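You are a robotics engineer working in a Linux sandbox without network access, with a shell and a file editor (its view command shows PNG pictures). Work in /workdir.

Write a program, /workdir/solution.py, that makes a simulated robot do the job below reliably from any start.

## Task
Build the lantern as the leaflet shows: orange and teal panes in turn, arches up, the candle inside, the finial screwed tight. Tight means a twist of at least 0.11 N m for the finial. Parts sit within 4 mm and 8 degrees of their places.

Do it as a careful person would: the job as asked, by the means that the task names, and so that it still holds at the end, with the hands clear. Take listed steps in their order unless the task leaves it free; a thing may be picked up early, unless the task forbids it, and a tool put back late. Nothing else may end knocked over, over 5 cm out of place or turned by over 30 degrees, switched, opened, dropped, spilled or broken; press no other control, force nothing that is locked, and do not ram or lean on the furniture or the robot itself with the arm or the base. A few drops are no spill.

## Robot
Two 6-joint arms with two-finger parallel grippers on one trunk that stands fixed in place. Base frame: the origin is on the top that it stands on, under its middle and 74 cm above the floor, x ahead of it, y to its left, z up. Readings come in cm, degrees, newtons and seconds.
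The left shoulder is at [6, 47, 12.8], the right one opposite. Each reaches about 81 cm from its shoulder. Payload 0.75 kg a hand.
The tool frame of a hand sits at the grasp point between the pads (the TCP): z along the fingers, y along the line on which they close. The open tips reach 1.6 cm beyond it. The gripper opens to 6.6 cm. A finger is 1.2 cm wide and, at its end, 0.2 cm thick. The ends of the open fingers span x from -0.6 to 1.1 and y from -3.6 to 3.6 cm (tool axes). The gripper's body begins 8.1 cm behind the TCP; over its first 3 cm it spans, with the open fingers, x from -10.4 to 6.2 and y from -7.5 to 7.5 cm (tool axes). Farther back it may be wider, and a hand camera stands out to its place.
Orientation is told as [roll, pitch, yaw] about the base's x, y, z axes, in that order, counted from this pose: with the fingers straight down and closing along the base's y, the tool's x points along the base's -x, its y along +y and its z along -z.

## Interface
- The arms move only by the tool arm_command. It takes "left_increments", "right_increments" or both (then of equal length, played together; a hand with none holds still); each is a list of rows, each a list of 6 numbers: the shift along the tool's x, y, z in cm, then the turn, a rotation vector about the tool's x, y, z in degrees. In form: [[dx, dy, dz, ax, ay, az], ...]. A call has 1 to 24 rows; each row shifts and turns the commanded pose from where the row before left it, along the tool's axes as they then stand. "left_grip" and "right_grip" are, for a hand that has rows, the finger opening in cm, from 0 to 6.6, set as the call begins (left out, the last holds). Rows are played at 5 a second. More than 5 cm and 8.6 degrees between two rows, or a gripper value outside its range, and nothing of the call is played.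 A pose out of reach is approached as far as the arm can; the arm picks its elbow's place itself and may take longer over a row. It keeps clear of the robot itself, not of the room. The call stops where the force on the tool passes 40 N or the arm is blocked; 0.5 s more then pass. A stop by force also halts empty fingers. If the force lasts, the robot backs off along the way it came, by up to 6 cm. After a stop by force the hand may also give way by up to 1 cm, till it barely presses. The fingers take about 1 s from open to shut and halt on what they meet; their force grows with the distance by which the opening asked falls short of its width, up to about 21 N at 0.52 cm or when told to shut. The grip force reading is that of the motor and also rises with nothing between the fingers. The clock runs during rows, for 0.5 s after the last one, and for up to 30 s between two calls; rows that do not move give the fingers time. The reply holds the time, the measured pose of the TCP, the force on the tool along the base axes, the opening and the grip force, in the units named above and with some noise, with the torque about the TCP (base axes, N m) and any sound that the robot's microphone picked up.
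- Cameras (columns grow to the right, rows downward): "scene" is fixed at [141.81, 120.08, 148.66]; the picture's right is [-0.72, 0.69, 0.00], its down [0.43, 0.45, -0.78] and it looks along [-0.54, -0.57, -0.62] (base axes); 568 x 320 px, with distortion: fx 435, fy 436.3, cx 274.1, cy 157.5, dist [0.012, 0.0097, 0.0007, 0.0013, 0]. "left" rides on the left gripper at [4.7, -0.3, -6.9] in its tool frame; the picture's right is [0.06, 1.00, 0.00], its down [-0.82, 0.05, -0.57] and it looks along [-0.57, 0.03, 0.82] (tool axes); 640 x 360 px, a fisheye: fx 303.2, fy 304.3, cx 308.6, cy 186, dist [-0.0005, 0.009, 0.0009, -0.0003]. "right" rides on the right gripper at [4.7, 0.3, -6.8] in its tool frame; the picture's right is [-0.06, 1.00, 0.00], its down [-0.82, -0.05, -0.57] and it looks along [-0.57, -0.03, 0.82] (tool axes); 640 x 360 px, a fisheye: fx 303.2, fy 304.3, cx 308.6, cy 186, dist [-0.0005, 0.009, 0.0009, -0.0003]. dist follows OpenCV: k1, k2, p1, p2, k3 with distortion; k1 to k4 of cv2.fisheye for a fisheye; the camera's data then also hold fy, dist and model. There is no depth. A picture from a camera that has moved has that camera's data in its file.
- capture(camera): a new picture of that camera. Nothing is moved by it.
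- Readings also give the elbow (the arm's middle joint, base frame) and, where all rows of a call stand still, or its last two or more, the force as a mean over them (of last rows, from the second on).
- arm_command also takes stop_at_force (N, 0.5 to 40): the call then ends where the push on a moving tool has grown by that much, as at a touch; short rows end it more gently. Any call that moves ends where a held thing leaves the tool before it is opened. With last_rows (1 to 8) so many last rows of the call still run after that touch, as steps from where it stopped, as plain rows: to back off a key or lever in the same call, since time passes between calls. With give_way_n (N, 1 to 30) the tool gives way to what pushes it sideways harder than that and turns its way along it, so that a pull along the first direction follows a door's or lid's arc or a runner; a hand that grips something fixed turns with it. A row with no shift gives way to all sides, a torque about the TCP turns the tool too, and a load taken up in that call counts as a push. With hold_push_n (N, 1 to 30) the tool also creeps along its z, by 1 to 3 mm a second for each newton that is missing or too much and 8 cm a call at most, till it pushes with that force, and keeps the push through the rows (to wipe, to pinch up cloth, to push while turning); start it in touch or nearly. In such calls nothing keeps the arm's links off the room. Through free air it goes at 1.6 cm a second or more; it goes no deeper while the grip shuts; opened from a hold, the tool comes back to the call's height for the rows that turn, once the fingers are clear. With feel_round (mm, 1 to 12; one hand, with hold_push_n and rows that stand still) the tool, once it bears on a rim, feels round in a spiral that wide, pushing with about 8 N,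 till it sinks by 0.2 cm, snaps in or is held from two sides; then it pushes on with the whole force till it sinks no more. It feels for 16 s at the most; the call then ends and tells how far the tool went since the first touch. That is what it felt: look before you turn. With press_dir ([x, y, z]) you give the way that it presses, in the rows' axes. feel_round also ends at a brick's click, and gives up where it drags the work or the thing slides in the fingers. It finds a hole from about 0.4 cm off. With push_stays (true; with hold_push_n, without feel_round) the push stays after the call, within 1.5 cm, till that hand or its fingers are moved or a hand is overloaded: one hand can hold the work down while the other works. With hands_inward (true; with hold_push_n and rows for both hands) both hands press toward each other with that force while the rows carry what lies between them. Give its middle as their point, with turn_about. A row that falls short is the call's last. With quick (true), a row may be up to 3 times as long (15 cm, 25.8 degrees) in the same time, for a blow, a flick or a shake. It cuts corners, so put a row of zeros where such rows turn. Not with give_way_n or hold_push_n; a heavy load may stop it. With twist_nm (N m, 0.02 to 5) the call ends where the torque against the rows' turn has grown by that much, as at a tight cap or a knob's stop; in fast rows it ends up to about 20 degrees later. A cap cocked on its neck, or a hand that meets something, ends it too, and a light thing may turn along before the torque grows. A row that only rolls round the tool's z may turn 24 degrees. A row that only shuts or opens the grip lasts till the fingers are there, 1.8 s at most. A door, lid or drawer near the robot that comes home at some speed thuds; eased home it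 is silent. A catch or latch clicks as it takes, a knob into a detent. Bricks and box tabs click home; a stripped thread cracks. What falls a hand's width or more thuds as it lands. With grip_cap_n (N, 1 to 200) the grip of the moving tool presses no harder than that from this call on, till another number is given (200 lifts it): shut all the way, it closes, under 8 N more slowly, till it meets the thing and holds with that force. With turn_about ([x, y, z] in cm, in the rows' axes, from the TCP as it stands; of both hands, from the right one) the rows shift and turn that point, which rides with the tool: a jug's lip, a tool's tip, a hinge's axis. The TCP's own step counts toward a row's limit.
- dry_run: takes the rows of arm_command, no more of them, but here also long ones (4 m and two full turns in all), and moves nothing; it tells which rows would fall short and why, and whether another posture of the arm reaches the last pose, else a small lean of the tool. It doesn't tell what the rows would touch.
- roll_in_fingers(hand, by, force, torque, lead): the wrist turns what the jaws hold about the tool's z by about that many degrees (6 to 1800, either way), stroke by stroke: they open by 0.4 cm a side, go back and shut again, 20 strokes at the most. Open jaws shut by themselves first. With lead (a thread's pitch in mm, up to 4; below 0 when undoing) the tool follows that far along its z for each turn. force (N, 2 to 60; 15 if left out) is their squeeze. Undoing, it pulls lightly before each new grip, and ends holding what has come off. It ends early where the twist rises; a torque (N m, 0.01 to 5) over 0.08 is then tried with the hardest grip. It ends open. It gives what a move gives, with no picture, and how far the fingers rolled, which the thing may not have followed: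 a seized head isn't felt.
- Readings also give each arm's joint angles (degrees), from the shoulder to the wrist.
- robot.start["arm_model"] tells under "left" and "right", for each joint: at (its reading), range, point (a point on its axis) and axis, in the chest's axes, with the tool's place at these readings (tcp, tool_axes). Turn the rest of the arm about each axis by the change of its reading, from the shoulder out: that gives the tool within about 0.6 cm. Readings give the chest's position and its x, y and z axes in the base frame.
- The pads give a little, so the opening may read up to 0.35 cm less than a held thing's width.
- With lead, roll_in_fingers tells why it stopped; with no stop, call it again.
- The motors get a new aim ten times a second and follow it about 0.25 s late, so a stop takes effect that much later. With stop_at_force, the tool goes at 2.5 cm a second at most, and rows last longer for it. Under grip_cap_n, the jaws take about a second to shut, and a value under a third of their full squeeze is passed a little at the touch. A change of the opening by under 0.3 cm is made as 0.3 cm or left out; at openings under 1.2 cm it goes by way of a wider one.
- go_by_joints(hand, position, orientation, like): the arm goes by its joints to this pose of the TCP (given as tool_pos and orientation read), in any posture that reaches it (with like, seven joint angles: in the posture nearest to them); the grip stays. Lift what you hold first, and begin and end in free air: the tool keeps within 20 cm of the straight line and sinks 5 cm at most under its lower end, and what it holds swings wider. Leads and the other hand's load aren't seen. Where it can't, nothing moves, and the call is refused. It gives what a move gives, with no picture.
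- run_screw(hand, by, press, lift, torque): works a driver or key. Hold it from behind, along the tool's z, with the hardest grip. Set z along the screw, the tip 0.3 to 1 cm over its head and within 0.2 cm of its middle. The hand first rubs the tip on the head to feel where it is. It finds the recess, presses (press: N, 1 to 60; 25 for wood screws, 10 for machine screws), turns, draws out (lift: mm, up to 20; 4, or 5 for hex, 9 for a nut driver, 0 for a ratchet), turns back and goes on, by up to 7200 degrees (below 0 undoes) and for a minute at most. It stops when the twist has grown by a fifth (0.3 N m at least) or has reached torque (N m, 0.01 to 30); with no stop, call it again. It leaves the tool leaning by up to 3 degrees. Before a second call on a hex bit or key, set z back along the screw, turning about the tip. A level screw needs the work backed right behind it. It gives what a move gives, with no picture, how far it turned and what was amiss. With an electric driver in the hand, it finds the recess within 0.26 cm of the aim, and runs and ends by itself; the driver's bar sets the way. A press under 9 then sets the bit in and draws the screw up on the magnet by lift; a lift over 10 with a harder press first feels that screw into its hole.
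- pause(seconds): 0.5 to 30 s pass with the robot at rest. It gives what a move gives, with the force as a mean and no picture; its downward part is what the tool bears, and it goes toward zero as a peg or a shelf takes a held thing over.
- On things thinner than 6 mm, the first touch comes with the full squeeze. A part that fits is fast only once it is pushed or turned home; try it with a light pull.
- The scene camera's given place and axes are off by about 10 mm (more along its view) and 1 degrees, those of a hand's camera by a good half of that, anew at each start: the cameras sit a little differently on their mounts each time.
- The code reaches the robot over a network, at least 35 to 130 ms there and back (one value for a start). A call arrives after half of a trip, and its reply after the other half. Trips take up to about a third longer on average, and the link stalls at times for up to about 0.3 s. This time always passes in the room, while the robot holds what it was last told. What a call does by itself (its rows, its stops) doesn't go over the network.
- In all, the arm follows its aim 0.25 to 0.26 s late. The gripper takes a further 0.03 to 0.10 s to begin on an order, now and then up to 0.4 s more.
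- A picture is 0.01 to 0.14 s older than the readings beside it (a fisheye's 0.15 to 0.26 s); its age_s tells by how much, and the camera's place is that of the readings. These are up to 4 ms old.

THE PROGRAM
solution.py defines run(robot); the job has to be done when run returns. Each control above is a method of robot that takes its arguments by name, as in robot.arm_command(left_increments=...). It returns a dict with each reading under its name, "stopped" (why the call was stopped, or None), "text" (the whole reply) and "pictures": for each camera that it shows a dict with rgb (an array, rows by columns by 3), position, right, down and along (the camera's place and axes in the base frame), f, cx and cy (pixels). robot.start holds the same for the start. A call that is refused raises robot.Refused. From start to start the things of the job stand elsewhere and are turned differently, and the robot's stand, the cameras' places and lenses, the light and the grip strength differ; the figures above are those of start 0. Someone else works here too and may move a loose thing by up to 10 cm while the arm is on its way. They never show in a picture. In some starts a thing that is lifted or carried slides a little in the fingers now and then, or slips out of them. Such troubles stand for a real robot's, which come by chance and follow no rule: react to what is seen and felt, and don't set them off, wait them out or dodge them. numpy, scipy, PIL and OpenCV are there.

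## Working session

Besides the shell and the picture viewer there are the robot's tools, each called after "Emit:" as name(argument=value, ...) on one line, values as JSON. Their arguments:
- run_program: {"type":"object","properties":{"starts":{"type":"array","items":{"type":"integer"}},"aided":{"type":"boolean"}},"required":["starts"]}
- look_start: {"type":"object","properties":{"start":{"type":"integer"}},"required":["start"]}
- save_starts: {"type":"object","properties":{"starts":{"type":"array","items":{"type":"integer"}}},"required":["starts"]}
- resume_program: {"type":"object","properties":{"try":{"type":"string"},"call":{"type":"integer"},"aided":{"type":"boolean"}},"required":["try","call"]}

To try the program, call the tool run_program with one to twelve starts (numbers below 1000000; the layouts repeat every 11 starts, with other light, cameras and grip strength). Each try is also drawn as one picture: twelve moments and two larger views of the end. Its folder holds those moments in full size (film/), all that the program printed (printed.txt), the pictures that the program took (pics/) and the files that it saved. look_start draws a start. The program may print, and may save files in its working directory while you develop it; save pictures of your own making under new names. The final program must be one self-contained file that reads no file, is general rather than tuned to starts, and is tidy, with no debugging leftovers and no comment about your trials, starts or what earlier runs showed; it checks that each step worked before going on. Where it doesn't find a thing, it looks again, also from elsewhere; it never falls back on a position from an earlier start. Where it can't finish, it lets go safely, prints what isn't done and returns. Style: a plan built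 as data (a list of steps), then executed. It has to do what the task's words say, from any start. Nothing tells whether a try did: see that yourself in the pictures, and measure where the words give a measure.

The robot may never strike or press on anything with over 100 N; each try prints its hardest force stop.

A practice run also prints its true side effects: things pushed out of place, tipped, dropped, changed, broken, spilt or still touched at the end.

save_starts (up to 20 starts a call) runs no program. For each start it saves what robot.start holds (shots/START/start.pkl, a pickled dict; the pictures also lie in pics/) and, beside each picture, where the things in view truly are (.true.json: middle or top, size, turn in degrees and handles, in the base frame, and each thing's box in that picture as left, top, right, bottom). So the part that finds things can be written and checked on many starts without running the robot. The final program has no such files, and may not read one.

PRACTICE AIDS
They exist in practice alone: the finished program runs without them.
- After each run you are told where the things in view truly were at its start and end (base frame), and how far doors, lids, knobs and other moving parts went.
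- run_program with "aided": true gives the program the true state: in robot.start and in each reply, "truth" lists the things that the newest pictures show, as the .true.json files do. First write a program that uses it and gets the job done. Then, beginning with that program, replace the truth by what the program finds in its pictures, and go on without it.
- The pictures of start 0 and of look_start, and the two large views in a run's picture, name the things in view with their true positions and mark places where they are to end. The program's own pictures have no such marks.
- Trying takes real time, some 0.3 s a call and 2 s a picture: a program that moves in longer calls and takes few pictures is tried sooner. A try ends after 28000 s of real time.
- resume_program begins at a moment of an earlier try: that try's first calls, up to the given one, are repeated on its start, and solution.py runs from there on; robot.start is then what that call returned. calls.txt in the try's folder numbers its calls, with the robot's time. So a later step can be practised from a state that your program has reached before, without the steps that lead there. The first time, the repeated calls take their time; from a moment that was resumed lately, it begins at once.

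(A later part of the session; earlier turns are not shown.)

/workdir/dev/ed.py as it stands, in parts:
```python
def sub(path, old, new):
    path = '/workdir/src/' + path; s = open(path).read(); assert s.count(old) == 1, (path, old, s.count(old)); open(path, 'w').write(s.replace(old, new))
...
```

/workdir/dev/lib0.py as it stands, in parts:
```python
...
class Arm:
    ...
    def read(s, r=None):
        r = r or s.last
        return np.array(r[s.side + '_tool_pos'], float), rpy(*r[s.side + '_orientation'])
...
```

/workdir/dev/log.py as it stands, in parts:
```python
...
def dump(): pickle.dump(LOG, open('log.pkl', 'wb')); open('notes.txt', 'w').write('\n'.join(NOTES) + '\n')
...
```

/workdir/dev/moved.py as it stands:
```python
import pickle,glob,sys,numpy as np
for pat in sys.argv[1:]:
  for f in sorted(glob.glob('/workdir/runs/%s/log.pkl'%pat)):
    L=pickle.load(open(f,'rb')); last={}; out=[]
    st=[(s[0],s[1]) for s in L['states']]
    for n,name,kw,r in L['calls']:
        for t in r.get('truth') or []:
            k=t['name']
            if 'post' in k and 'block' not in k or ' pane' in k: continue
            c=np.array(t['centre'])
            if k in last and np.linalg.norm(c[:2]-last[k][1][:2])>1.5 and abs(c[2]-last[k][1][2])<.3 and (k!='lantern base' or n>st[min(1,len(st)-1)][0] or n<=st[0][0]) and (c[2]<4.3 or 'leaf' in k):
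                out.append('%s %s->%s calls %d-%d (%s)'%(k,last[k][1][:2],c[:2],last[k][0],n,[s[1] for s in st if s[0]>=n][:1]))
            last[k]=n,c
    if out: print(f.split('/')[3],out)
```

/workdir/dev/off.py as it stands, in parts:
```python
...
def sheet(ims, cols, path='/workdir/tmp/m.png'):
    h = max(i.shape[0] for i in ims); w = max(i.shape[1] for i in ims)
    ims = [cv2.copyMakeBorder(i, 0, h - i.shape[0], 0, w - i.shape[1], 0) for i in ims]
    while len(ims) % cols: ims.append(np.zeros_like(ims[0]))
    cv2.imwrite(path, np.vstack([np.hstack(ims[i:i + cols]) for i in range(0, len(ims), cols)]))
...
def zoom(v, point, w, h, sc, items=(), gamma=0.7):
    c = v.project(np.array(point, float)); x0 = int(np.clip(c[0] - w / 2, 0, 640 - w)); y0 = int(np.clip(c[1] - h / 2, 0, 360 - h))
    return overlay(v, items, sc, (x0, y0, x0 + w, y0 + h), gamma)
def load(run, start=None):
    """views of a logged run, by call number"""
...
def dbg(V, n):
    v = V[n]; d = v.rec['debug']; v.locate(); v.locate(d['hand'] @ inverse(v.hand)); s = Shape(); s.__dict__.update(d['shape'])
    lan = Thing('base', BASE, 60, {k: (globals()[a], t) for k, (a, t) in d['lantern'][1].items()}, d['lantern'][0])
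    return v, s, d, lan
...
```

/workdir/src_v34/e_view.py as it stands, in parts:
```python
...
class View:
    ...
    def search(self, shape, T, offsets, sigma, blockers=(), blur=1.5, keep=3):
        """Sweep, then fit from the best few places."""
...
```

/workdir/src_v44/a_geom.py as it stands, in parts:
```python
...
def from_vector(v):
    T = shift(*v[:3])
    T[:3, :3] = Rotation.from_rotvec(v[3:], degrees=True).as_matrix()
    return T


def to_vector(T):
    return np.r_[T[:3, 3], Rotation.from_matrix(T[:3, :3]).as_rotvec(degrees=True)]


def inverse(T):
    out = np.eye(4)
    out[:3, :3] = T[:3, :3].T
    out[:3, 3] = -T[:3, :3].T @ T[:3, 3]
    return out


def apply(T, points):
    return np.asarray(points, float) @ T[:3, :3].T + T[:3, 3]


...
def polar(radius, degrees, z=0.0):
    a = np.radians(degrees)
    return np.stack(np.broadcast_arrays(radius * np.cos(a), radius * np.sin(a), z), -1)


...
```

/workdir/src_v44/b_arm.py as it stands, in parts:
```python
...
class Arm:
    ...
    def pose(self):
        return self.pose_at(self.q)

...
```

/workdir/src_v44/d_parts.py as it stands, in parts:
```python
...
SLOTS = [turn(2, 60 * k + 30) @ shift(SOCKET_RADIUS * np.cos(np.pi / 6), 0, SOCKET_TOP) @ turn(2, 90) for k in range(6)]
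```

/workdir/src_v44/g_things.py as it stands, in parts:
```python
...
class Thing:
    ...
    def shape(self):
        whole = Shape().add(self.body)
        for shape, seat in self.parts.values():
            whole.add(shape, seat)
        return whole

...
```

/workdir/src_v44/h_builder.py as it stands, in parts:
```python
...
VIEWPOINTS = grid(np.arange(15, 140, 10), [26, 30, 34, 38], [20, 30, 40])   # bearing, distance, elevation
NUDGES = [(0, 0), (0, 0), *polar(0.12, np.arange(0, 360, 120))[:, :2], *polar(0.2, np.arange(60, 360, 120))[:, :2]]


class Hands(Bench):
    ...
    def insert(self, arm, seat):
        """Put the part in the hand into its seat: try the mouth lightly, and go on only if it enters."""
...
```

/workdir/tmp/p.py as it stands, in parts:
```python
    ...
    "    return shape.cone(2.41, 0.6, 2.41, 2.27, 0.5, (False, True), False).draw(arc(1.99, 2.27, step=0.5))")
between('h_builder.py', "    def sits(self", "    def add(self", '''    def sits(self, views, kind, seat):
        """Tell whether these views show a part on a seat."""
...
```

```bash
cd /workdir && cat dev/off.py tmp/t3.py; awk '/^389-- orange pane 3/,/== state 506/' runs/046_start271/notes.txt | grep "sight\|anchor" | cut -c1-120
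```

```text
import os
if os.path.exists('/workdir/tmp/m.png'): os.remove('/workdir/tmp/m.png')
import glob, pickle, copy, json, sys, os
for _f in sorted(glob.glob('/workdir/src/[a-y]_*.py')): exec(compile(open(_f).read(), _f, 'exec'))
def note(*a): print(*a)
np.set_printoptions(suppress=True, precision=3, linewidth=160)
class FakeRobot:
    def __init__(s, start): s.start = start
def shots(n): return pickle.load(open('/workdir/shots/%d/start.pkl' % n, 'rb'))
def old_views(run, start):
    rb = FakeRobot(shots(start)); arms = {s: Arm(rb, s) for s in ('left', 'right')}; V = {}
    for n, r in pickle.load(open('/workdir/runs/%s/log.pkl' % run, 'rb')):
        side = list(r['pictures'])[0]; arms[side].take(r['move']); V[n] = View(r['pictures'][side], arms[side]); V[n].truth = r.get('truth')
    return arms, V
def overlay(v, items, sc=2, crop=None, gamma=0.7, blockers=None):
    im = cv2.resize(np.clip(255 * (v.rgb[:, :, ::-1] / 255.) ** gamma, 0, 255).astype(np.uint8), None, fx=sc, fy=sc, interpolation=cv2.INTER_CUBIC)
    allp = []
    for (shape, T), col in zip(items, [(0, 255, 0), (255, 0, 255), (255, 255, 0), (0, 0, 255)] * 9):
        E = v.visible(shape, T, blockers or []); uv = v.project(apply(T, E[:, :3])); allp.append(uv)
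        for u in uv: cv2.circle(im, tuple(int(x) for x in ((u + .5) * sc - .5) * 16), 13, col, -1, cv2.LINE_AA, 4)
    if crop is not None:
        if len(crop) == 2:
            c = (np.vstack(allp).min(0) + np.vstack(allp).max(0)) / 2 if len(np.vstack(allp)) else np.array([320, 180])
            x0 = int(np.clip(c[0] - crop[0] / 2, 0, 640 - crop[0])); y0 = int(np.clip(c[1] - crop[1] / 2, 0, 360 - crop[1])); crop = (x0, y0, x0 + crop[0], y0 + crop[1])
        im = im[int(crop[1] * sc):int(crop[1] * sc) + int((crop[3] - crop[1]) * sc), int(crop[0] * sc):int(crop[0] * sc) + int((crop[2] - crop[0]) * sc)]
    return im
def sheet(ims, cols, path='/workdir/tmp/m.png'):
    h = max(i.shape[0] for i in ims); w = max(i.shape[1] for i in ims)
    ims = [cv2.copyMakeBorder(i, 0, h - i.shape[0], 0, w - i.shape[1], 0) for i in ims]
    while len(ims) % cols: ims.append(np.zeros_like(ims[0]))
    cv2.imwrite(path, np.vstack([np.hstack(ims[i:i + cols]) for i in range(0, len(ims), cols)]))
def cal_views():
    arms, V = old_views('005_start4', 4)
    for s, (e, eye) in pickle.load(open('/workdir/tmp/cal4.pkl', 'rb')).items(): arms[s].errors, arms[s].eye = e, eye
    for v in V.values(): v.locate()
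    return arms, V
def zoom(v, point, w, h, sc, items=(), gamma=0.7):
    c = v.project(np.array(point, float)); x0 = int(np.clip(c[0] - w / 2, 0, 640 - w)); y0 = int(np.clip(c[1] - h / 2, 0, 360 - h))
    return overlay(v, items, sc, (x0, y0, x0 + w, y0 + h), gamma)
def load(run, start=None):
    """views of a logged run, by call number"""
    run = glob.glob('/workdir/runs/%03d_start%s' % (run, '*' if start is None else start))[0]; L = pickle.load(open(run + '/log.pkl', 'rb')); rb = FakeRobot(shots(0))
    if L.get('start') and 'arm_model' in L['start'] and L['start']['pictures']: rb = FakeRobot(L['start'])
    L['dir'] = run
    caps = [c[0] for c in L['calls'] if c[1] == 'capture']; allf = sorted(glob.glob(run + '/pics/*.png'), key=lambda f: int(os.path.basename(f).split('_')[0]))
    files = dict(zip(caps, allf[len(allf) - len(caps):]))
    class VS(dict):
        def __missing__(s, n):
            r = recs[n]; a = Arm(rb, r['side']); a.q, a.width, a.errors, a.eye = r['q'], r['width'], r['errors'], r['eye']
            if 'shoulder' in r: a.shoulder = r['shoulder']
            v = View(dict(r['pic'], rgb=cv2.imread(files[n] if n in files else '%s/pics/000_%s.png' % (run, r['side']))[:, :, ::-1].copy()), a); v.rec = r; s[n] = v
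            return v
    recs = {r['n']: r for r in L['views']}; V = VS(); V.ns = sorted(recs); V.recs = recs
    return L, V
def fitted(v, last=True):
    F = [f for f in v.rec['fits'] if f[0] in globals()]
    best = {}
    for f in F: best[f[0], tuple(np.round((v.camera @ f[1])[:2, 3] / 2.5))] = f
    return [(globals()[f[0]], v.camera @ f[1]) for f in best.values()]
def show(V, ns, cols=2, sc=1.25, crop=None, fits=True):
    ims = []
    for n in ns:
        im = overlay(V[n], fitted(V[n]) if fits else [], sc, crop).copy()
        cv2.putText(im, '%d ' % n + ' '.join('%s %.2f' % (f[0], f[2]) for f in V[n].rec['fits'][-3:]), (3, 14), 0, 0.45, (0, 255, 255), 1); ims.append(im)
    sheet(ims, cols)

def replay(run, start):
    """fresh arms and views (sharing the arms) of a logged run"""
    L, V = load(run, start); b = Builder(FakeRobot(L['start'])); arms = {a.side: a for a in b.arms}; out = []
    for r in L['views']:
        a = arms[r['side']]; a.q, a.width = r['q'], r['width']
        rgb = V[r['n']].rgb if r['n'] else cv2.imread('%s/pics/000_%s.png' % (L['dir'], r['side']))[:, :, ::-1].copy()
        v = View(dict(r['pic'], rgb=rgb), a); v.rec = r; out.append(v)
    tr = {}
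    for r in L['views']:
        for t in r['truth'] or []: tr[t['name'], round(t['centre'][0]), round(t['centre'][1])] = t
    return b, out, list(tr.values())
def held_poses(L, V, kindname='PANE'):
    pass

def dbg(V, n):
    v = V[n]; d = v.rec['debug']; v.locate(); v.locate(d['hand'] @ inverse(v.hand)); s = Shape(); s.__dict__.update(d['shape'])
    lan = Thing('base', BASE, 60, {k: (globals()[a], t) for k, (a, t) in d['lantern'][1].items()}, d['lantern'][0])
    return v, s, d, lan
def showd(V, ns, cols=3, sc=2, crop=(260, 250), lantern=False):
    ims = []
    for n in ns:
        v, s, d, lan = dbg(V, n)
        im = overlay(v, [(s, d['pose'])] + [(lan.shape(), lan.pose)] * lantern, sc, crop, blockers=v.fingers + ([] if lantern else d['blockers'])).copy()
        cv2.putText(im, '%d %.2f' % (n, d['share']), (3, 14), 0, 0.5, (0, 255, 255), 1); ims.append(im)
    sheet(ims, cols)

def partpose(V, n):
    """view, fitted pose of the held part, its prior pose"""
    v, s, d, lan = dbg(V, n); nxt = [m for m in V.ns if m >= n - 1 and V.recs[m].get('load')][0]; held = V.recs[nxt]['load'][1]
    return v, d, lan
exec(open('/workdir/dev/off.py').read())
run,s,a,b=map(int,sys.argv[1:5]); side=sys.argv[5]
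L,V=load(run,s)
for n,name,kw,r in L['calls']:
    if a<=n<=b and name=='arm_command':
        print(n,len(kw[side+'_increments']),kw.get(side+'_grip',''),r[side+'_tool_pos'],r[side+'_joint angles'][-1],'F',r[side+'_wrist_force'],'T',r[side+'_torque'],r[side+'_gripper_width'],r[side+'_grip_force'], [l for l in r['text'].split('\n') if 'sound' in l or 'heard' in l])
394  sight pane rack 0.81 349 [-0.    0.02 -0.02  0.02  0.01 -0.18]
402  sight base 0.69 360 [-0.05 -0.2  -0.08 -0.24 -0.18 -0.1 ]
403  anchor 0.77 785 [ 0.35  0.21  0.16 -0.16 -0.19  0.1 ]
410  sight base 0.71 375 [-0.11 -0.02 -0.01 -0.08  0.02 -0.27]
411  anchor 0.75 732 [ 0.46  0.24  0.15  0.07 -0.28  0.28]
416  sight base 0.61 238 [ 0.11 -0.    0.01 -0.12  0.18  0.32]
417  anchor 0.76 534 [ 0.32  0.24  0.11 -0.13 -0.36 -0.02]
421  sight base 0.7 408 [-0.02  0.02  0.09  0.15  0.04 -0.05]
422  anchor 0.74 635 [ 0.33  0.21  0.   -0.21 -0.37  0.05]
428  sight pane rack 0.77 318 [-0.14  0.   -0.01 -0.04  0.06  0.1 ]
435  sight base 0.76 463 [ 0.25  0.03 -0.1   0.42 -0.16  0.35]
436  anchor 0.65 728 [-0.12  0.28  0.19  0.03  0.2  -0.01]
442  sight base 0.78 445 [-0.06  0.01  0.02  0.    0.07 -0.06]
443  anchor 0.7 781 [-0.01  0.3   0.27 -0.01 -0.    0.05]
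451  sight base 0.78 456 [ 0.04 -0.    0.02 -0.11 -0.06 -0.02]
452  anchor 0.69 769 [-0.03  0.33  0.32  0.15 -0.    0.03]
459  sight base 0.79 462 [-0.03  0.01  0.    0.01  0.14 -0.11]
460  anchor 0.69 772 [ 0.01  0.31  0.35  0.11 -0.14  0.12]
466  sight base 0.79 463 [-0.01  0.01 -0.05  0.08 -0.06  0.01]
467  anchor 0.69 773 [ 0.03  0.33  0.41  0.13 -0.09  0.11]
472  sight base 0.76 450 [ 0.02 -0.03  0.02 -0.04 -0.04  0.02]
473  anchor 0.69 769 [ 0.01  0.37  0.41  0.22 -0.01  0.08]
478  sight base 0.76 444 [0.02 0.03 0.04 0.01 0.04 0.04]
479  anchor 0.67 755 [-0.01  0.34  0.38  0.22 -0.05 -0.01]
486  sight base 0.78 452 [-0.05 -0.01 -0.03  0.05  0.1  -0.24]
487  anchor 0.7 782 [ 0.06  0.32  0.43  0.08 -0.2   0.2 ]
492  sight base 0.75 449 [ 0.05  0.   -0.03  0.08 -0.09  0.21]
493  anchor 0.68 725 [ 0.01  0.34  0.47  0.11 -0.11  0.02]
499  sight base 0.6 236 [-0.07 -0.03  0.15 -0.39  0.53  0.57]
500  anchor 0.65 617 [ 0.05  0.37  0.32  0.42 -0.49 -0.59]
504  sight base 0.68 421 [ 0.06  0.01 -0.07  0.14 -0.41 -0.42]
505  anchor 0.66 673 [ 0.01  0.35  0.4   0.25 -0.16 -0.18]
```

```bash
cd /workdir && python - <<'E'
exec(open('/workdir/dev/off.py').read())
L,V=load(46,271)
print([n for n in V.ns if 430<n<530 and V.recs[n].get('debug')])
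ims=[]
for n in (442,443,492,493):
    v,s,d,lan=dbg(V,n)
    c=apply(lan.pose@SLOTS[1],[0,0,11])
    ims.append(zoom(v,c,210,150,3,[(s,d['pose']),(lan.shape(),lan.pose)]))
sheet(ims,2)
E
```

```text
[435, 436, 442, 443, 451, 452, 459, 460, 466, 467, 472, 473, 478, 479, 486, 487, 492, 493, 499, 500, 504, 505, 517, 518, 527, 528]
```

View /workdir/tmp/m.png

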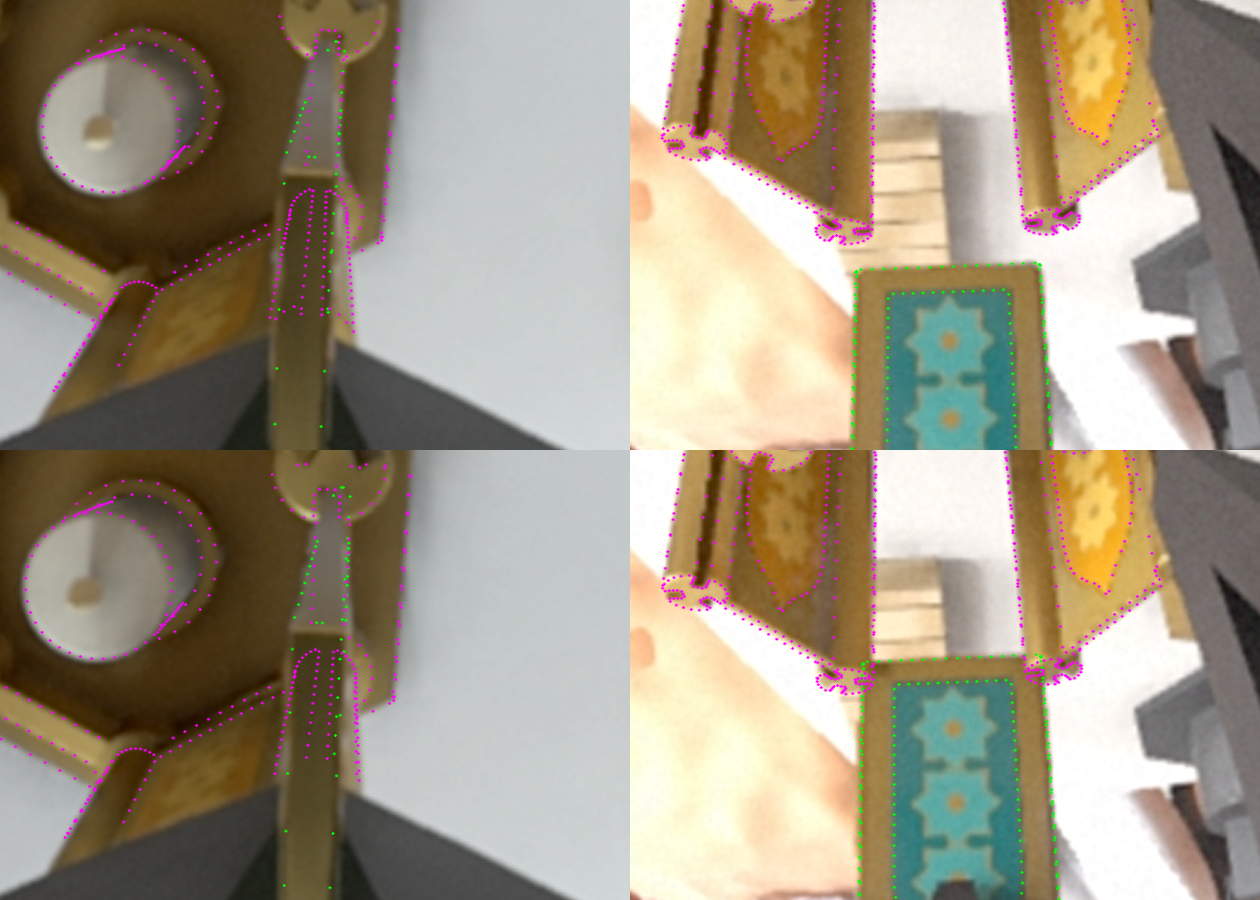

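```bash
cd /workdir && cat dev/log.py | head -60; cat > tmp/t20.py <<'E'
exec(open('/workdir/dev/off.py').read())
import re
rows=[]
for f in sorted(glob.glob('/workdir/runs/04[1-6]*/log.pkl')):
    L=pickle.load(open(f,'rb')); notes=open(os.path.dirname(f)+'/notes.txt').read().split('\n')
    recs={r['n']:r for r in L['views']}
    name=None; first=None; done=False
    for l in notes:
        m=re.match(r'(\d+)-- (.*)',l)
        if m: name=m.group(2); first=None; done=False; continue
        m=re.match(r'(\d+)  (held|left) ',l)
        if not m or 'pane' not in name or done: continue
        n=int(m.group(1))
        if m.group(2)=='held' and first is None: first=recs[n-1]['load'][1]
        if m.group(2)=='left':
            left=np.array(re.search(r'\[([^\]]*)\]',l).group(1).split(),float)
            if left[2]>10.8: continue
            r=recs[n-1]; d=r['debug']
            before=r['load'][1]
            now=inverse(d['hand'])@d['pose']@inverse(d['T'])@d['hand']@before if 'T' in d else None
            rows.append((f.split('/')[-2],name,left,first,before,now)); done=True
pickle.dump(rows,open('/workdir/tmp/rows.pkl','wb')); print(len(rows), d.keys())
E
python tmp/t20.py
```

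```text
# ---- development harness ----
import pickle, copy, traceback, time
np.set_printoptions(suppress=True, precision=2, linewidth=170)
LOG = dict(calls=[], views=[], states=[])
class Proxy:
    def __init__(s, robot, first=0): s._r, s.n, s.last = robot, first, robot.start; s.start, s.Refused = robot.start, robot.Refused
    def __getattr__(s, name):
        def call(**kw):
            r = getattr(s._r, name)(**kw); s.n += 1
            LOG['calls'].append((s.n, name, kw, {k: v for k, v in r.items() if k != 'pictures'}))
            s.last = r
            if r.get('stopped'): note('  STOPPED', r['stopped'])
            odd = [l for l in r['text'].split('\n') if l and not l.startswith(('left_', 'right_', 'time', 'chest', 'truth', 'left joints', 'right joints'))]
            if odd and name != 'capture': LOG.setdefault('odd', []).append((s.n, odd))
            return r
        return call
_init, _fit = View.__init__, fit_pose
def _init2(self, picture, arm):
    _init(self, picture, arm)
    self.rec = dict(n=getattr(arm.robot, 'n', 0), side=arm.side, q=self.q, width=self.width, errors=arm.errors.copy(), eye=arm.eye.copy(), fits=[], shoulder=arm.shoulder,
                    pic={k: v for k, v in picture.items() if k != 'rgb'}, truth=getattr(arm.robot, 'last', {}).get('truth'))
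    self.rec['load'] = arm.load and (arm.load.kind.name, arm.load.held.copy())
    LOG['views'].append(self.rec)
def fit_pose(views, shape, T, *a, **k):
    f = _fit(views, shape, T, *a, **k)
    name = [n for n, s in globals().items() if s is shape]
    for v in views: v.rec['fits'].append((name[0] if name else None, inverse(v.camera) @ f.pose, f.share, f.count))
    return f
View.__init__ = _init2
def dump(): pickle.dump(LOG, open('log.pkl', 'wb')); open('notes.txt', 'w').write('\n'.join(NOTES) + '\n')
def note(*words): NOTES.append(('%d' % CUR[0].n) + ' '.join(str(w) for w in words))
CUR = []; EMPTY = Shape()
vnote = note
def vdebug(views, shape, T, fit, blockers):
  for view in views: view.rec['debug'] = dict(hand=view.hand, shape=dict(shape.__dict__), T=T, pose=fit.pose, share=fit.share, blockers=[b.astype(np.float32) for b in blockers], lantern=(CUR[1].base.pose, {k: ([n for n, g in globals().items() if g is s][0], t) for k, (s, t) in CUR[1].base.parts.items()}))
def _plain(o, memo):
    if isinstance(o, (Arm, Thing, Builder)):
        if id(o) not in memo:
            memo[id(o)] = d = {'__cls': type(o).__name__}; d.update({k: _plain(v, memo) for k, v in o.__dict__.items()})
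        return memo[id(o)]
    if isinstance(o, Proxy): return '__robot'
    if isinstance(o, (Shape, Kind)): return '__g' + ([n for n, g in globals().items() if g is o] + ['EMPTY'])[0]
    if isinstance(o, (list, tuple)): return type(o)(_plain(x, memo) for x in o)
    if isinstance(o, dict): return {k: _plain(v, memo) for k, v in o.items() if k != 'pictures'}
    if isinstance(o, View): return None
    return o
def _rich(o, memo, robot):
    if isinstance(o, dict) and '__cls' in o:
        if id(o) not in memo:
            c = globals()[o['__cls']]; memo[id(o)] = x = c.__new__(c); x.__dict__.update({k: _rich(v, memo, robot) for k, v in o.items() if k != '__cls'})
        return memo[id(o)]
    if isinstance(o, str) and o == '__robot': return robot
    if isinstance(o, str) and o.startswith('__g'): return globals()[o[3:]]
    if isinstance(o, (list, tuple)): return type(o)(_rich(x, memo, robot) for x in o)
    if isinstance(o, dict): return {k: _rich(v, memo, robot) for k, v in o.items()}
    return o
def save(b, tag):
    LOG['states'].append((b.robot.n, tag, pickle.dumps(_plain(b, {})))); NOTES.append('== state %d %s t=%.0f' % (b.robot.n, tag, max(a.reply['time'] for a in b.arms)))
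114 dict_keys(['hand', 'shape', 'T', 'pose', 'share', 'blockers', 'lantern'])
```

```bash
cd /workdir && cat > tmp/t20.py <<'E'
exec(open('/workdir/dev/off.py').read())
import re
rows=[]
for f in sorted(glob.glob('/workdir/runs/04[0-6]*/log.pkl')):
    L=pickle.load(open(f,'rb')); notes=open(os.path.dirname(f)+'/notes.txt').read().split('\n')
    recs={r['n']:r for r in L['views']}
    name=None; first=None; done=False
    for l in notes:
        m=re.match(r'(\d+)-- (.*)',l)
        if m: name=m.group(2); first=None; done=False; count=0; continue
        m=re.match(r'(\d+)  (held|left) ',l)
        if not m or 'pane' not in name or done: continue
        n=int(m.group(1))
        nxt=[recs[k]['load'][1] for k in sorted(recs) if k>n and recs[k]['load']]
        if m.group(2)=='held':
            count+=1
            if first is None: first=recs[n-1]['load'][1]; hover=nxt[0]
        if m.group(2)=='left':
            left=np.array(re.search(r'\[([^\]]*)\]',l).group(1).split(),float)
            if left[2]>10.8: continue
            now=nxt[0]; base=from_vector(left)@inverse(now)
            sgn=np.sign(first[1,1])
            rows.append((f.split('/')[-2],name,count,sgn*left[1],sgn*(base@hover)[1,3],sgn*(base@first)[1,3],recs[n-1]['side'],left[5],to_vector(base@first)[5])); done=True
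pickle.dump(rows,open('/workdir/tmp/rows.pkl','wb'))
A=np.array([r[3:6] for r in rows]); print(len(A),'mean',A.mean(0),'sd',A.std(0),'max',np.abs(A).max(0))
print('yaw',np.array([r[7:9] for r in rows]).std(0))
from itertools import groupby
for k,g in groupby(rows,key=lambda r:r[0]):
    g=list(g); print(k,g[0][6],' '.join('%+.2f/%+.2f'%(r[4],r[5]) for r in g))
E
python tmp/t20.py
```

```text
144 mean [0.005 0.004 0.01 ] sd [0.062 0.053 0.058] max [0.25  0.173 0.222]
yaw [0.229 0.269]
040_start253 left +0.04/+0.01 -0.01/-0.03 -0.00/-0.05 -0.02/-0.05 +0.04/+0.02 +0.11/+0.09
040_start254 left +0.03/+0.05 -0.02/+0.03 +0.03/+0.04 -0.06/-0.02 -0.06/-0.04 -0.00/+0.03
040_start255 left +0.01/+0.01 -0.02/-0.01 +0.03/+0.03 -0.02/-0.01 +0.12/+0.13 +0.07/+0.05
040_start256 right +0.01/-0.01 +0.01/-0.01 +0.03/+0.05 +0.02/+0.02 -0.10/-0.10 -0.01/+0.01
040_start260 left +0.01/-0.03 +0.05/+0.04 -0.01/+0.01 +0.04/+0.04 -0.07/-0.06 +0.01/-0.01
041_start255 left -0.08/-0.09 +0.01/+0.02 -0.04/-0.04 -0.07/-0.06 +0.02/+0.02 +0.03/+0.00
041_start258 right +0.01/-0.01 -0.04/-0.05 -0.02/-0.05 -0.07/-0.05 -0.01/-0.01 -0.02/-0.02
041_start259 left -0.08/-0.07 +0.00/+0.04 +0.02/+0.06 +0.04/+0.05 -0.06/+0.01 -0.08/-0.05
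041_start261 left +0.06/+0.05 +0.03/+0.08 +0.02/+0.07 +0.01/+0.04 -0.01/-0.01 -0.05/+0.00
041_start262 left +0.05/+0.05 +0.03/+0.00 +0.08/+0.08 -0.00/+0.01 +0.17/+0.15 +0.05/+0.04
042_start263 left +0.01/+0.00 +0.03/+0.04 -0.02/-0.03 +0.00/+0.00 -0.00/+0.01 +0.02/+0.03
042_start264 left -0.01/+0.05 +0.00/+0.02 -0.04/-0.06 -0.01/-0.08 -0.00/-0.07 +0.04/+0.00
042_start265 left -0.04/-0.02 -0.01/-0.00 +0.06/+0.05 -0.04/-0.02 +0.00/+0.01 -0.03/-0.01
042_start266 left -0.06/-0.03 -0.01/+0.01 +0.07/+0.07 -0.06/-0.06 -0.04/-0.01 +0.05/+0.05
042_start267 right +0.07/+0.10 -0.01/-0.01 -0.05/-0.02 +0.05/+0.05 -0.03/-0.02 +0.10/+0.11
042_start268 right +0.08/+0.11 -0.00/+0.02 +0.08/+0.10 +0.05/+0.07 -0.06/+0.04 -0.01/+0.00
045_start274 left -0.03/+0.02 -0.07/-0.07 -0.03/-0.02 -0.09/-0.04 +0.01/-0.01 +0.14/+0.13
045_start278 right -0.05/+0.05 -0.01/+0.06 -0.11/-0.05 -0.12/-0.15 -0.06/+0.06 +0.03/+0.13
046_start271 left +0.05/-0.06 +0.03/-0.10 +0.06/-0.05 +0.17/+0.08 +0.17/+0.09 +0.04/-0.04
046_start275 left +0.03/+0.02 -0.05/+0.09 -0.16/-0.08 -0.02/+0.04 +0.07/+0.07 +0.05/+0.09
046_start276 left +0.03/+0.02 +0.01/+0.03 +0.03/+0.18 -0.05/-0.09 -0.02/-0.00 +0.01/+0.10
046_start277 left +0.03/-0.02 -0.02/-0.06 -0.02/-0.06 +0.06/+0.04 +0.02/-0.02 -0.00/-0.04
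046_start279 right +0.01/-0.01 -0.00/-0.01 +0.03/+0.04 +0.01/+0.01 +0.01/+0.00 -0.03/-0.05
046_start280 right -0.03/-0.07 -0.06/-0.06 -0.02/-0.04 +0.02/+0.01 +0.02/+0.22 +0.03/+0.02
```

```bash
cd /workdir && grep -n "def polar" -A4 src/a_geom.py && cat dev/stats.py && python - <<'E'
import sys; sys.path.insert(0,'dev')
from ed import *
sub('h_builder.py','''NUDGES = [(0, 0), (0, 0), *polar(0.12, np.arange(0, 360, 120))[:, :2], *polar(0.2, np.arange(60, 360, 120))[:, :2]]
''','''NUDGES = [(0, 0), *(polar(0.08 * np.sqrt(k), 137.5 * k)[:2] for k in range(15))]   # a spiral round the mouth
''')
exec(open('/workdir/dev/off.py').read())
print(np.array(NUDGES).round(2).tolist())
E
for p in 'sight base' 'sight pane rack' 'sight post block' 'sight candle' 'sight roof' 'sight finial' ' anchor' ' held' ' check' '  roof' ' top' ' part'; do echo "$p: $(cat runs/04[256]*/notes.txt | grep -E "^[0-9]+ +${p# *} [0-9]" | sed -E "s/^[0-9]+ +[a-z ]+ ([0-9.]+) ([0-9]+).*/\1(\2)/" | sort -n | head -7 | tr '\n' ' ')"; done
```

```text
89:def polar(radius, degrees, z=0.0):
90-    a = np.radians(degrees)
91-    return np.stack(np.broadcast_arrays(radius * np.cos(a), radius * np.sin(a), z), -1)
92-
93-
import sys, re, glob, numpy as np, collections
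np.set_printoptions(suppress=True, precision=2, linewidth=170)
def rows(pats):
    for pat in pats:
        for f in sorted(glob.glob('/workdir/runs/%s/notes.txt' % pat)):
            step = ''
            for l in open(f):
                m = re.match(r'(\d+)-- (.*)', l)
                if m: step = re.sub(r'orange |teal |the | \d', '', m.group(2)); continue
                m = re.match(r'(\d+)  ([a-z][a-z ]*[a-z]) ([-\d. ]*)\[([^\]]*)\]', l)
                if m:
                    try: yield f.split('/')[3], int(m.group(1)), step, m.group(2), [float(x) for x in m.group(3).split()], np.array([float(x) for x in m.group(4).split()])
                    except ValueError: pass
if __name__ == '__main__':
    D = collections.defaultdict(list)
    for run, n, step, what, pre, v in rows(sys.argv[2:]):
        if re.match(sys.argv[1], what) and what != 'pane': D[step, what + (' %.1f' % pre[0] if what == 'sink' else '')].append(np.r_[pre[:1] or [0], v])
    for k, v in sorted(D.items()):
        v = np.array(v); print('%-28s n=%3d' % (' '.join(k), len(v)), 'min0 %.2f' % v[:, 0].min(), 'med', np.median(v[:, 1:], 0), 'maxdev', np.abs(v - np.median(v, 0)).max(0)[1:])
[[0.0, 0.0], [0.0, 0.0], [-0.06, 0.05], [0.01, -0.11], [0.08, 0.11], [-0.16, -0.03], [0.15, -0.1], [-0.05, 0.19], [-0.1, -0.19], [0.21, 0.08], [-0.22, 0.09], [0.11, -0.23], [0.08, 0.25], [-0.24, -0.14], [0.28, -0.06], [-0.17, 0.25]]
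sight base: 0.22(49) 0.48(237) 0.51(201) 0.51(235) 0.54(231) 0.55(253) 0.56(216) 
sight pane rack: 0.64(169) 0.65(231) 0.66(104) 0.67(335) 0.68(206) 0.68(303) 0.69(230) 
sight post block: 0.7(143) 0.7(360) 0.72(360) 0.73(354) 0.73(356) 0.74(150) 0.74(243) 
sight candle: 0.73(71) 0.74(72) 0.76(74) 0.76(83) 0.78(77) 0.79(78) 0.8(80) 
sight roof: 0.78(185) 0.78(186) 0.8(193) 0.81(211) 0.82(203) 0.83(206) 0.83(207) 
sight finial: 0.77(80) 0.77(80) 0.82(80) 0.82(85) 0.83(81) 0.83(87) 0.84(85) 
 anchor: 0.46(333) 0.49(356) 0.5(366) 0.51(350) 0.54(393) 0.55(364) 0.55(411) 
 held: 0.54(68) 0.55(170) 0.55(225) 0.55(235) 0.56(231) 0.56(236) 0.56(88) 
 check: 0.44(48) 0.49(53) 0.54(92) 0.55(35) 0.57(59) 0.59(119) 0.59(48) 
  roof: 0.57(190) 0.58(198) 0.58(207) 0.58(207) 0.59(192) 0.59(206) 0.6(206) 
 top: 0.68(229) 0.7(222) 0.75(261) 0.76(251) 0.77(249) 0.78(259) 0.78(262) 
 part: 0.44(31) 0.47(30) 0.52(47) 0.56(39) 0.56(51) 0.57(39) 0.57(63) 
```

```bash
cd /workdir && cat dev/slides.py | head -30; python dev/slides.py '04[0-6]*' '039*' | cut -c1-150 | tail -30; python dev/moved.py '04[56]*' | cut -c1-150 | tail
```

```text
import sys; sys.path.insert(0,'/workdir/dev')
from stats import *
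for run,n,step,what,pre,v in rows(sys.argv[1:]):
    if what=='held' and (abs(v[2])>0.35 or abs(v[0])>0.3 or abs(v[4])>4): print(run,n,step,pre,v)
040_start254 100 candle [0.53, 89.0] [-0.01  0.   -1.28 -0.12  0.6   0.01]
040_start254 414 pane [0.79, 277.0] [ 0.17  0.03 -0.59 -0.28  0.46 -0.15]
040_start254 421 pane [0.86, 279.0] [-0.16 -0.05  0.71  0.23 -0.29  0.05]
040_start255 89 candle [0.57, 91.0] [0.01 0.   0.44 0.11 0.8  0.01]
040_start255 93 candle [0.52, 87.0] [-0.01  0.   -0.66 -0.17  0.8   0.01]
040_start259 156 candle [0.35, 64.0] [-0.17 -0.   -1.82 -0.15  2.58  0.03]
040_start259 188 candle [0.41, 74.0] [-0.16 -0.04 -1.58 -0.4   3.88  0.5 ]
040_start259 201 candle [0.37, 63.0] [-0.11  0.    1.3  -0.22  1.26 -0.08]
041_start259 537 pane [0.68, 190.0] [-0.3  -0.01  0.44 -0.15  0.18 -0.15]
041_start261 503 pane [0.74, 191.0] [-0.   -0.05  0.38 -0.03 -0.68 -0.15]
042_start264 540 pane [0.7, 35.0] [ 0.08  0.    0.2  -0.06  8.09 -0.14]
042_start268 356 pane [0.82, 228.0] [ 0.07 -0.   -0.51 -0.15  0.01 -0.1 ]
042_start268 497 pane [0.81, 227.0] [ 0.04  0.02  0.36 -0.2  -0.04 -0.41]
045_start278 226 post [0.71, 203.0] [-0.03  0.01 -2.52 -0.13 -1.18  3.16]
045_start278 259 post [0.8, 221.0] [-0.01  0.03 -2.79  0.56  0.35 -0.64]
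045_start278 599 pane [0.54, 68.0] [-0.34  0.01  0.62  0.14 -8.81 -0.73]
046_start271 500 pane [0.92, 81.0] [-0.04 -0.01  0.38  0.18  0.6   0.36]
046_start275 314 pane [0.78, 206.0] [-0.04  0.01 -0.46  0.01 -0.97 -0.35]
046_start275 458 pane [0.84, 195.0] [ 0.02  0.01 -0.64 -0.08  2.14  0.14]
046_start276 497 pane [0.84, 258.0] [-0.01 -0.03  0.39 -0.45 -0.16 -0.35]
046_start280 555 roof [0.62, 264.0] [-0.03 -0.02 -0.64 -0.08 -0.12  0.14]
039_start240 324 pane [0.79, 220.0] [ 0.09 -0.02 -0.52 -0.03 -0.08 -0.02]
039_start240 461 pane [0.67, 179.0] [-0.   -0.02  0.39  0.2  -0.54  0.23]
039_start240 477 pane [0.76, 39.0] [-0.54  0.01  0.3  -0.08  6.8   0.45]
039_start247 349 pane [0.81, 229.0] [ 0.05 -0.04 -0.38  0.15  0.31 -0.42]
039_start249 123 post [0.74, 231.0] [-0.08 -0.11 -3.4   0.28  6.58  6.75]
039_start249 143 post [0.84, 252.0] [0.09 0.   0.05 0.58 6.48 2.04]
039_start250 83 candle [0.52, 87.0] [ 0.03  0.    0.69  0.05  1.1  -0.02]
039_start250 87 candle [0.47, 80.0] [-0.03 -0.   -0.85  0.33  1.89  0.01]
039_start250 359 pane [0.8, 189.0] [ 0.04  0.02 -0.52 -0.21  0.52  0.11]
```

```bash
cd /workdir && python tmp/t3.py 45 278 212 228 left | cut -c1-190; echo; python tmp/t3.py 45 278 248 261 left | cut -c1-190; grep -E "^2(1[2-9]|2[0-9]|3[0-9])" runs/045_start278/notes.txt | cut -c1-110
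```

```text
212 24  [26.85, 30.85, 27.41] 47.4 F [6.9, -6.6, 2.9] T [-0.26, -0.28, 0.01] 3.19 0.0 []

249 18 3.2 [11.14, 25.52, 16.36] 4.9 F [1.0, -4.6, 4.0] T [0.3, -0.02, 0.0] 3.18 0.2 []
251 5  [10.9, 25.41, 11.29] 4.7 F [-1.2, -0.8, 6.0] T [0.33, -0.01, 0.0] 3.18 0.0 []
252 1  [11.02, 25.52, 10.76] 4.7 F [0.4, -0.7, 4.2] T [0.31, 0.15, 0.02] 3.18 0.0 []
253 1 0.0 [11.03, 25.52, 10.63] 4.7 F [-0.1, 2.7, 4.0] T [0.07, -0.01, 0.03] 1.66 27.6 []
212-- post 3
213  grasp 0.6 5 225
216  sight post block 0.84 374 [ 0.03  0.02 -0.01 -0.13  0.07 -0.35]
216  part 0.86 142 [-0.03  0.01 -0.01  0.07  0.12 -0.2 ]
219  width 1.69 [ 0.07 -0.01  0.17 -0.06  0.02  0.13]
222  watch 0.97 [ 35. -12.  15.] 22
225  sight base 0.89 287 [-0.   -0.07 -0.03 -0.63  0.7   0.25]
226  anchor 0.78 525 [-0.12 -0.08 -0.14  0.02 -0.96 -0.28]
226  held 0.71 203 [-0.03  0.01 -2.52 -0.13 -1.18  3.16] near 0.39
228  sight base 0.87 309 [ 0.01  0.02 -0.07  0.14 -0.08  0.02]
229  anchor 0.79 539 [-0.12 -0.07 -0.03  0.02 -0.9  -0.34]
229  held 0.7 201 [ 0.02 -0.01 -0.05  0.27  0.22  0.12] near 0.70
229  hover [ 0.01  0.13  3.31  0.08 -0.18  0.1 ]
233  settled [ 0.01  0.03  1.9   0.01 -0.08 -0.04]
234  sink 1.1 [ 0.1   0.09  0.75  0.08 -0.31 -0.08] 
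235  sight base 0.89 320 [-0.03  0.   -0.05 -0.04  0.13  0.01]
236  anchor 0.78 514 [-0.08 -0.03  0.05  0.05 -1.19 -0.25]
236  held 0.69 188 [-0.   -0.   -0.01 -0.01 -0.6   0.23] near 0.69
236  left [ 0.02 -0.01  0.77 -0.4   0.05  0.14]
237  sink 0.0 [-0.03 -0.06  0.08 -0.04  0.19  0.22] 
238  sight base 0.89 301 [ 0.04 -0.   -0.05  0.14 -0.04  0.11]
239  anchor 0.78 510 [-0.11 -0.03  0.14 -0.03 -1.09 -0.38]
239  held 0.69 185 [-0.   -0.    0.05  0.27 -1.27  0.48] near 0.69
239  left [-0.19 -0.23  0.19 -1.11  1.11  0.6 ]Traceback (most recent call last):
  File "/workdir/tmp/t3.py", line 6, in <module>
    print(n,len(kw[side+'_increments']),kw.get(side+'_grip',''),r[side+'_tool_pos'],r[side+'_joint angles'][-1],'F',r[side+'_wrist_force'],'T',r[side+'_torque'],r[side+'_gripper_width'],r[side+'_grip_force'], [l for l in r['text'].split('\n') if 'sound' in l or 'heard' in l])
                ~~^^^^^^^^^^^^^^^^^^^^
KeyError: 'left_increments'
Traceback (most recent call last):
  File "/workdir/tmp/t3.py", line 6, in <module>
    print(n,len(kw[side+'_increments']),kw.get(side+'_grip',''),r[side+'_tool_pos'],r[side+'_joint angles'][-1],'F',r[side+'_wrist_force'],'T',r[side+'_torque'],r[side+'_gripper_width'],r[side+'_grip_force'], [l for l in r['text'].split('\n') if 'sound' in l or 'heard' in l])
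                ~~^^^^^^^^^^^^^^^^^^^^
KeyError: 'left_increments'
```

```bash
cd /workdir && cat > tmp/t3.py <<'E'
exec(open('/workdir/dev/off.py').read())
run,s,a,b=map(int,sys.argv[1:5]); side=sys.argv[5]
L,V=load(run,s)
for n,name,kw,r in L['calls']:
    if a<=n<=b and name=='arm_command':
        print(n,r['time'],len(kw.get(side+'_increments',[])),kw.get(side+'_grip',''),r[side+'_tool_pos'],'F',r[side+'_wrist_force'],r[side+'_gripper_width'],r[side+'_grip_force'], [l for l in r['text'].split('\n') if 'sound' in l or 'heard' in l])
E
python tmp/t3.py 45 278 219 227 left | cut -c1-150; echo; python tmp/t3.py 45 278 253 261 left | cut -c1-150; echo;  python tmp/t3.py 45 278 188 196 left | cut -c1-150; grep -hE "held" runs/045_start278/notes.txt | awk '{print $1,$3,$5,$6,$7,$8}' | head -32 | tr '\n' ';'
```

```text
219 433.4 1 0.0 [6.08, 24.05, 10.71] F [0.1, -3.3, 6.5] 1.69 26.8 []
221 439.7 0  [6.09, 24.04, 10.71] F [-0.2, -2.0, 5.4] 1.69 27.1 []
222 443.5 0  [6.09, 24.04, 10.71] F [0.0, -1.8, 6.4] 1.69 27.1 []
223 449.0 24  [11.32, -1.44, 24.3] F [-1.6, 18.8, -9.7] 1.68 27.4 []
224 450.8 6  [11.06, -3.66, 15.78] F [3.1, -29.0, 5.1] 1.68 26.9 []
227 453.4 4  [11.16, -3.66, 16.87] F [-1.5, 15.7, -6.0] 1.68 27.0 []

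253 488.8 1 0.0 [11.03, 25.52, 10.63] F [-0.1, 2.7, 4.0] 1.66 27.6 []
255 493.8 0  [11.03, 25.51, 10.62] F [-0.1, 1.5, 3.2] 1.66 26.9 []
256 499.2 24  [23.18, 1.22, 16.39] F [7.0, -19.8, 3.6] 1.66 27.0 []
257 500.1 2  [23.18, 1.23, 15.77] F [7.4, -19.6, 2.8] 1.66 27.2 []
260 502.3 2  [22.98, 1.07, 16.3] F [1.0, -1.7, -6.6] 1.66 26.4 []

189 389.2 0  [12.55, 20.97, 10.71] F [0.6, -3.9, 5.3] 1.69 26.9 []
190 394.6 24  [22.29, -5.71, 18.97] F [1.1, -2.6, 0.8] 1.69 26.7 []
191 396.0 4  [22.15, -5.32, 15.29] F [9.0, -28.0, 4.8] 1.69 27.3 []
194 399.8 5  [22.05, -5.29, 13.68] F [8.9, -27.1, 3.9] 1.69 27.7 []
87 0.8 [ 0. -0.06 0.08;90 0.79 [-0.01 -0.01 0.02 0.03;96 0.75 [ 0.01 0.01 -0.01;99 0.69 [ 0.01 -0. 0.01;139 0.75 [-0.02 -0. 0.05 0.42;142 0.77 [ 0. -0. 0.05;150 0.79 [ 0.01 0.01 -0.03;154 0.82 [ 0.03 0.01 -0.06;193 0.73 [ 0.06 0.08 0.07;196 0.71 [ 0.02 0.01 -0.02;203 0.73 [-0.01 -0. -0.02 0.16;206 0.74 [ 0.01 0. 0.;226 0.71 [-0.03 0.01 -2.52 -0.13;229 0.7 [ 0.02 -0.01 -0.05;236 0.69 [-0. -0. -0.01 -0.01;239 0.69 [-0. -0. 0.05 0.27;259 0.8 [-0.01 0.03 -2.79 0.56;262 0.72 [-0.02 -0. 0.05 0.17;270 0.75 [ 0. 0. -0.01;273 0.77 [ 0.01 0. -0.02;313 0.73 [-0.01 0. 0.11 0.21;316 0.68 [-0. -0. 0.03 0.07;324 0.71 [ 0.01 0.01 -0.08;327 0.78 [ 0.01 0. -0.04;348 0.75 [-0.05 0.06 0.13 -0.54;351 0.72 [ 0. 0.01 0.02;355 0.68 [-0.01 0. 0.01 0.34;358 0.68 [ 0. 0.01 -0.03;398 0.78 [-0.08 -0.03 -0.03 -0.48;406 0.79 [ 0.01 -0.04 -0.01;412 0.95 [-0.03 -0. 0.01 -0.07;452 0.65 [ 0.06 -0.03 0.15;
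```

```bash
cd /workdir && cat > tmp/t21.py <<'E'
import glob,pickle,numpy as np
for f in sorted(glob.glob('/workdir/runs/04[0-6]*/log.pkl')):
    L=pickle.load(open(f,'rb')); F=[]
    for n,name,kw,r in L['calls']:
        if name=='arm_command':
            for s in ('left','right'):
                if s+'_increments' in kw: F.append((np.linalg.norm(r[s+'_wrist_force']),n,s[0],len(kw[s+'_increments']),r[s+'_wrist_force'],np.round(r[s+'_tool_pos']).tolist()))
    F.sort(reverse=True); print(f.split('/')[-2],[round(x[0]) for x in F[:5]],*F[0][1:])
E
python tmp/t21.py | sed 's/np.float64//g'
```

```text
040_start253 [30, 30, 29, 29, 29] 235 r 24 [10.1, 26.5, 10.8] [23.0, 1.0, 25.0]
040_start254 [28, 27, 25, 25, 25] 163 r 5 [4.5, 27.6, 5.2] [15.0, 7.0, 16.0]
040_start255 [29, 29, 28, 28, 27] 399 l 1 [9.8, -25.6, 8.9] [21.0, -2.0, 22.0]
040_start256 [31, 30, 28, 28, 28] 114 l 20 [4.2, -30.4, 6.3] [16.0, -7.0, 16.0]
040_start259 [23, 20, 20, 20, 20] 74 r 3 [-3.3, -22.6, 4.7] [18.0, -3.0, 3.0]
040_start260 [28, 27, 27, 26, 26] 143 r 2 [3.8, 27.0, 4.2] [14.0, 8.0, 16.0]
041_start255 [28, 28, 28, 27, 27] 472 l 1 [4.3, -26.7, 8.4] [16.0, -4.0, 22.0]
041_start258 [29, 27, 26, 26, 26] 158 l 3 [5.2, -28.7, 4.4] [15.0, -8.0, 15.0]
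041_start259 [29, 29, 28, 28, 28] 503 l 3 [3.2, -27.4, 8.0] [16.0, -6.0, 22.0]
041_start261 [37, 30, 30, 29, 29] 52 r 1 [-1.2, -12.2, 35.0] [20.0, -1.0, 4.0]
041_start262 [30, 29, 29, 28, 28] 438 l 9 [10.4, -26.2, 10.0] [20.0, -4.0, 23.0]
042_start263 [28, 27, 27, 27, 27] 501 l 1 [9.6, -24.5, 8.8] [22.0, -3.0, 23.0]
042_start264 [30, 29, 29, 29, 29] 154 r 24 [8.6, 28.2, 5.3] [22.0, 7.0, 16.0]
042_start265 [28, 27, 27, 27, 27] 148 r 4 [3.9, 27.2, 2.8] [15.0, 8.0, 14.0]
042_start266 [28, 28, 28, 27, 27] 711 l 24 [6.4, -25.4, 10.5] [18.0, 1.0, 27.0]
042_start267 [28, 27, 27, 27, 27] 149 l 6 [8.2, -26.7, 5.0] [22.0, -5.0, 16.0]
042_start268 [30, 29, 29, 28, 28] 147 l 24 [3.5, -28.9, 5.2] [14.0, -8.0, 16.0]
044_start274 [25, 23, 23, 21, 21] 21 l 23 [4.2, -24.6, 1.6] [16.0, -6.0, 11.0]
045_start274 [27, 27, 27, 26, 26] 862 l 23 [7.6, -24.0, 10.8] [18.0, 0.0, 27.0]
045_start278 [30, 30, 29, 27, 27] 191 l 4 [9.0, -28.0, 4.8] [22.0, -5.0, 15.0]
046_start271 [28, 28, 26, 26, 25] 168 r 3 [4.2, 27.3, 5.5] [17.0, 8.0, 16.0]
046_start275 [31, 30, 29, 29, 29] 108 r 7 [6.9, 29.5, 5.8] [16.0, 8.0, 15.0]
046_start276 [28, 27, 27, 26, 26] 120 r 17 [8.7, 25.9, 4.4] [22.0, 6.0, 16.0]
046_start277 [29, 29, 28, 28, 28] 472 l 3 [4.2, -27.1, 7.8] [16.0, -4.0, 21.0]
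046_start279 [30, 30, 29, 28, 27] 113 l 5 [6.3, -28.8, 4.4] [20.0, -7.0, 16.0]
046_start280 [28, 28, 26, 26, 26] 159 l 3 [4.4, -27.1, 5.1] [15.0, -8.0, 15.0]
```

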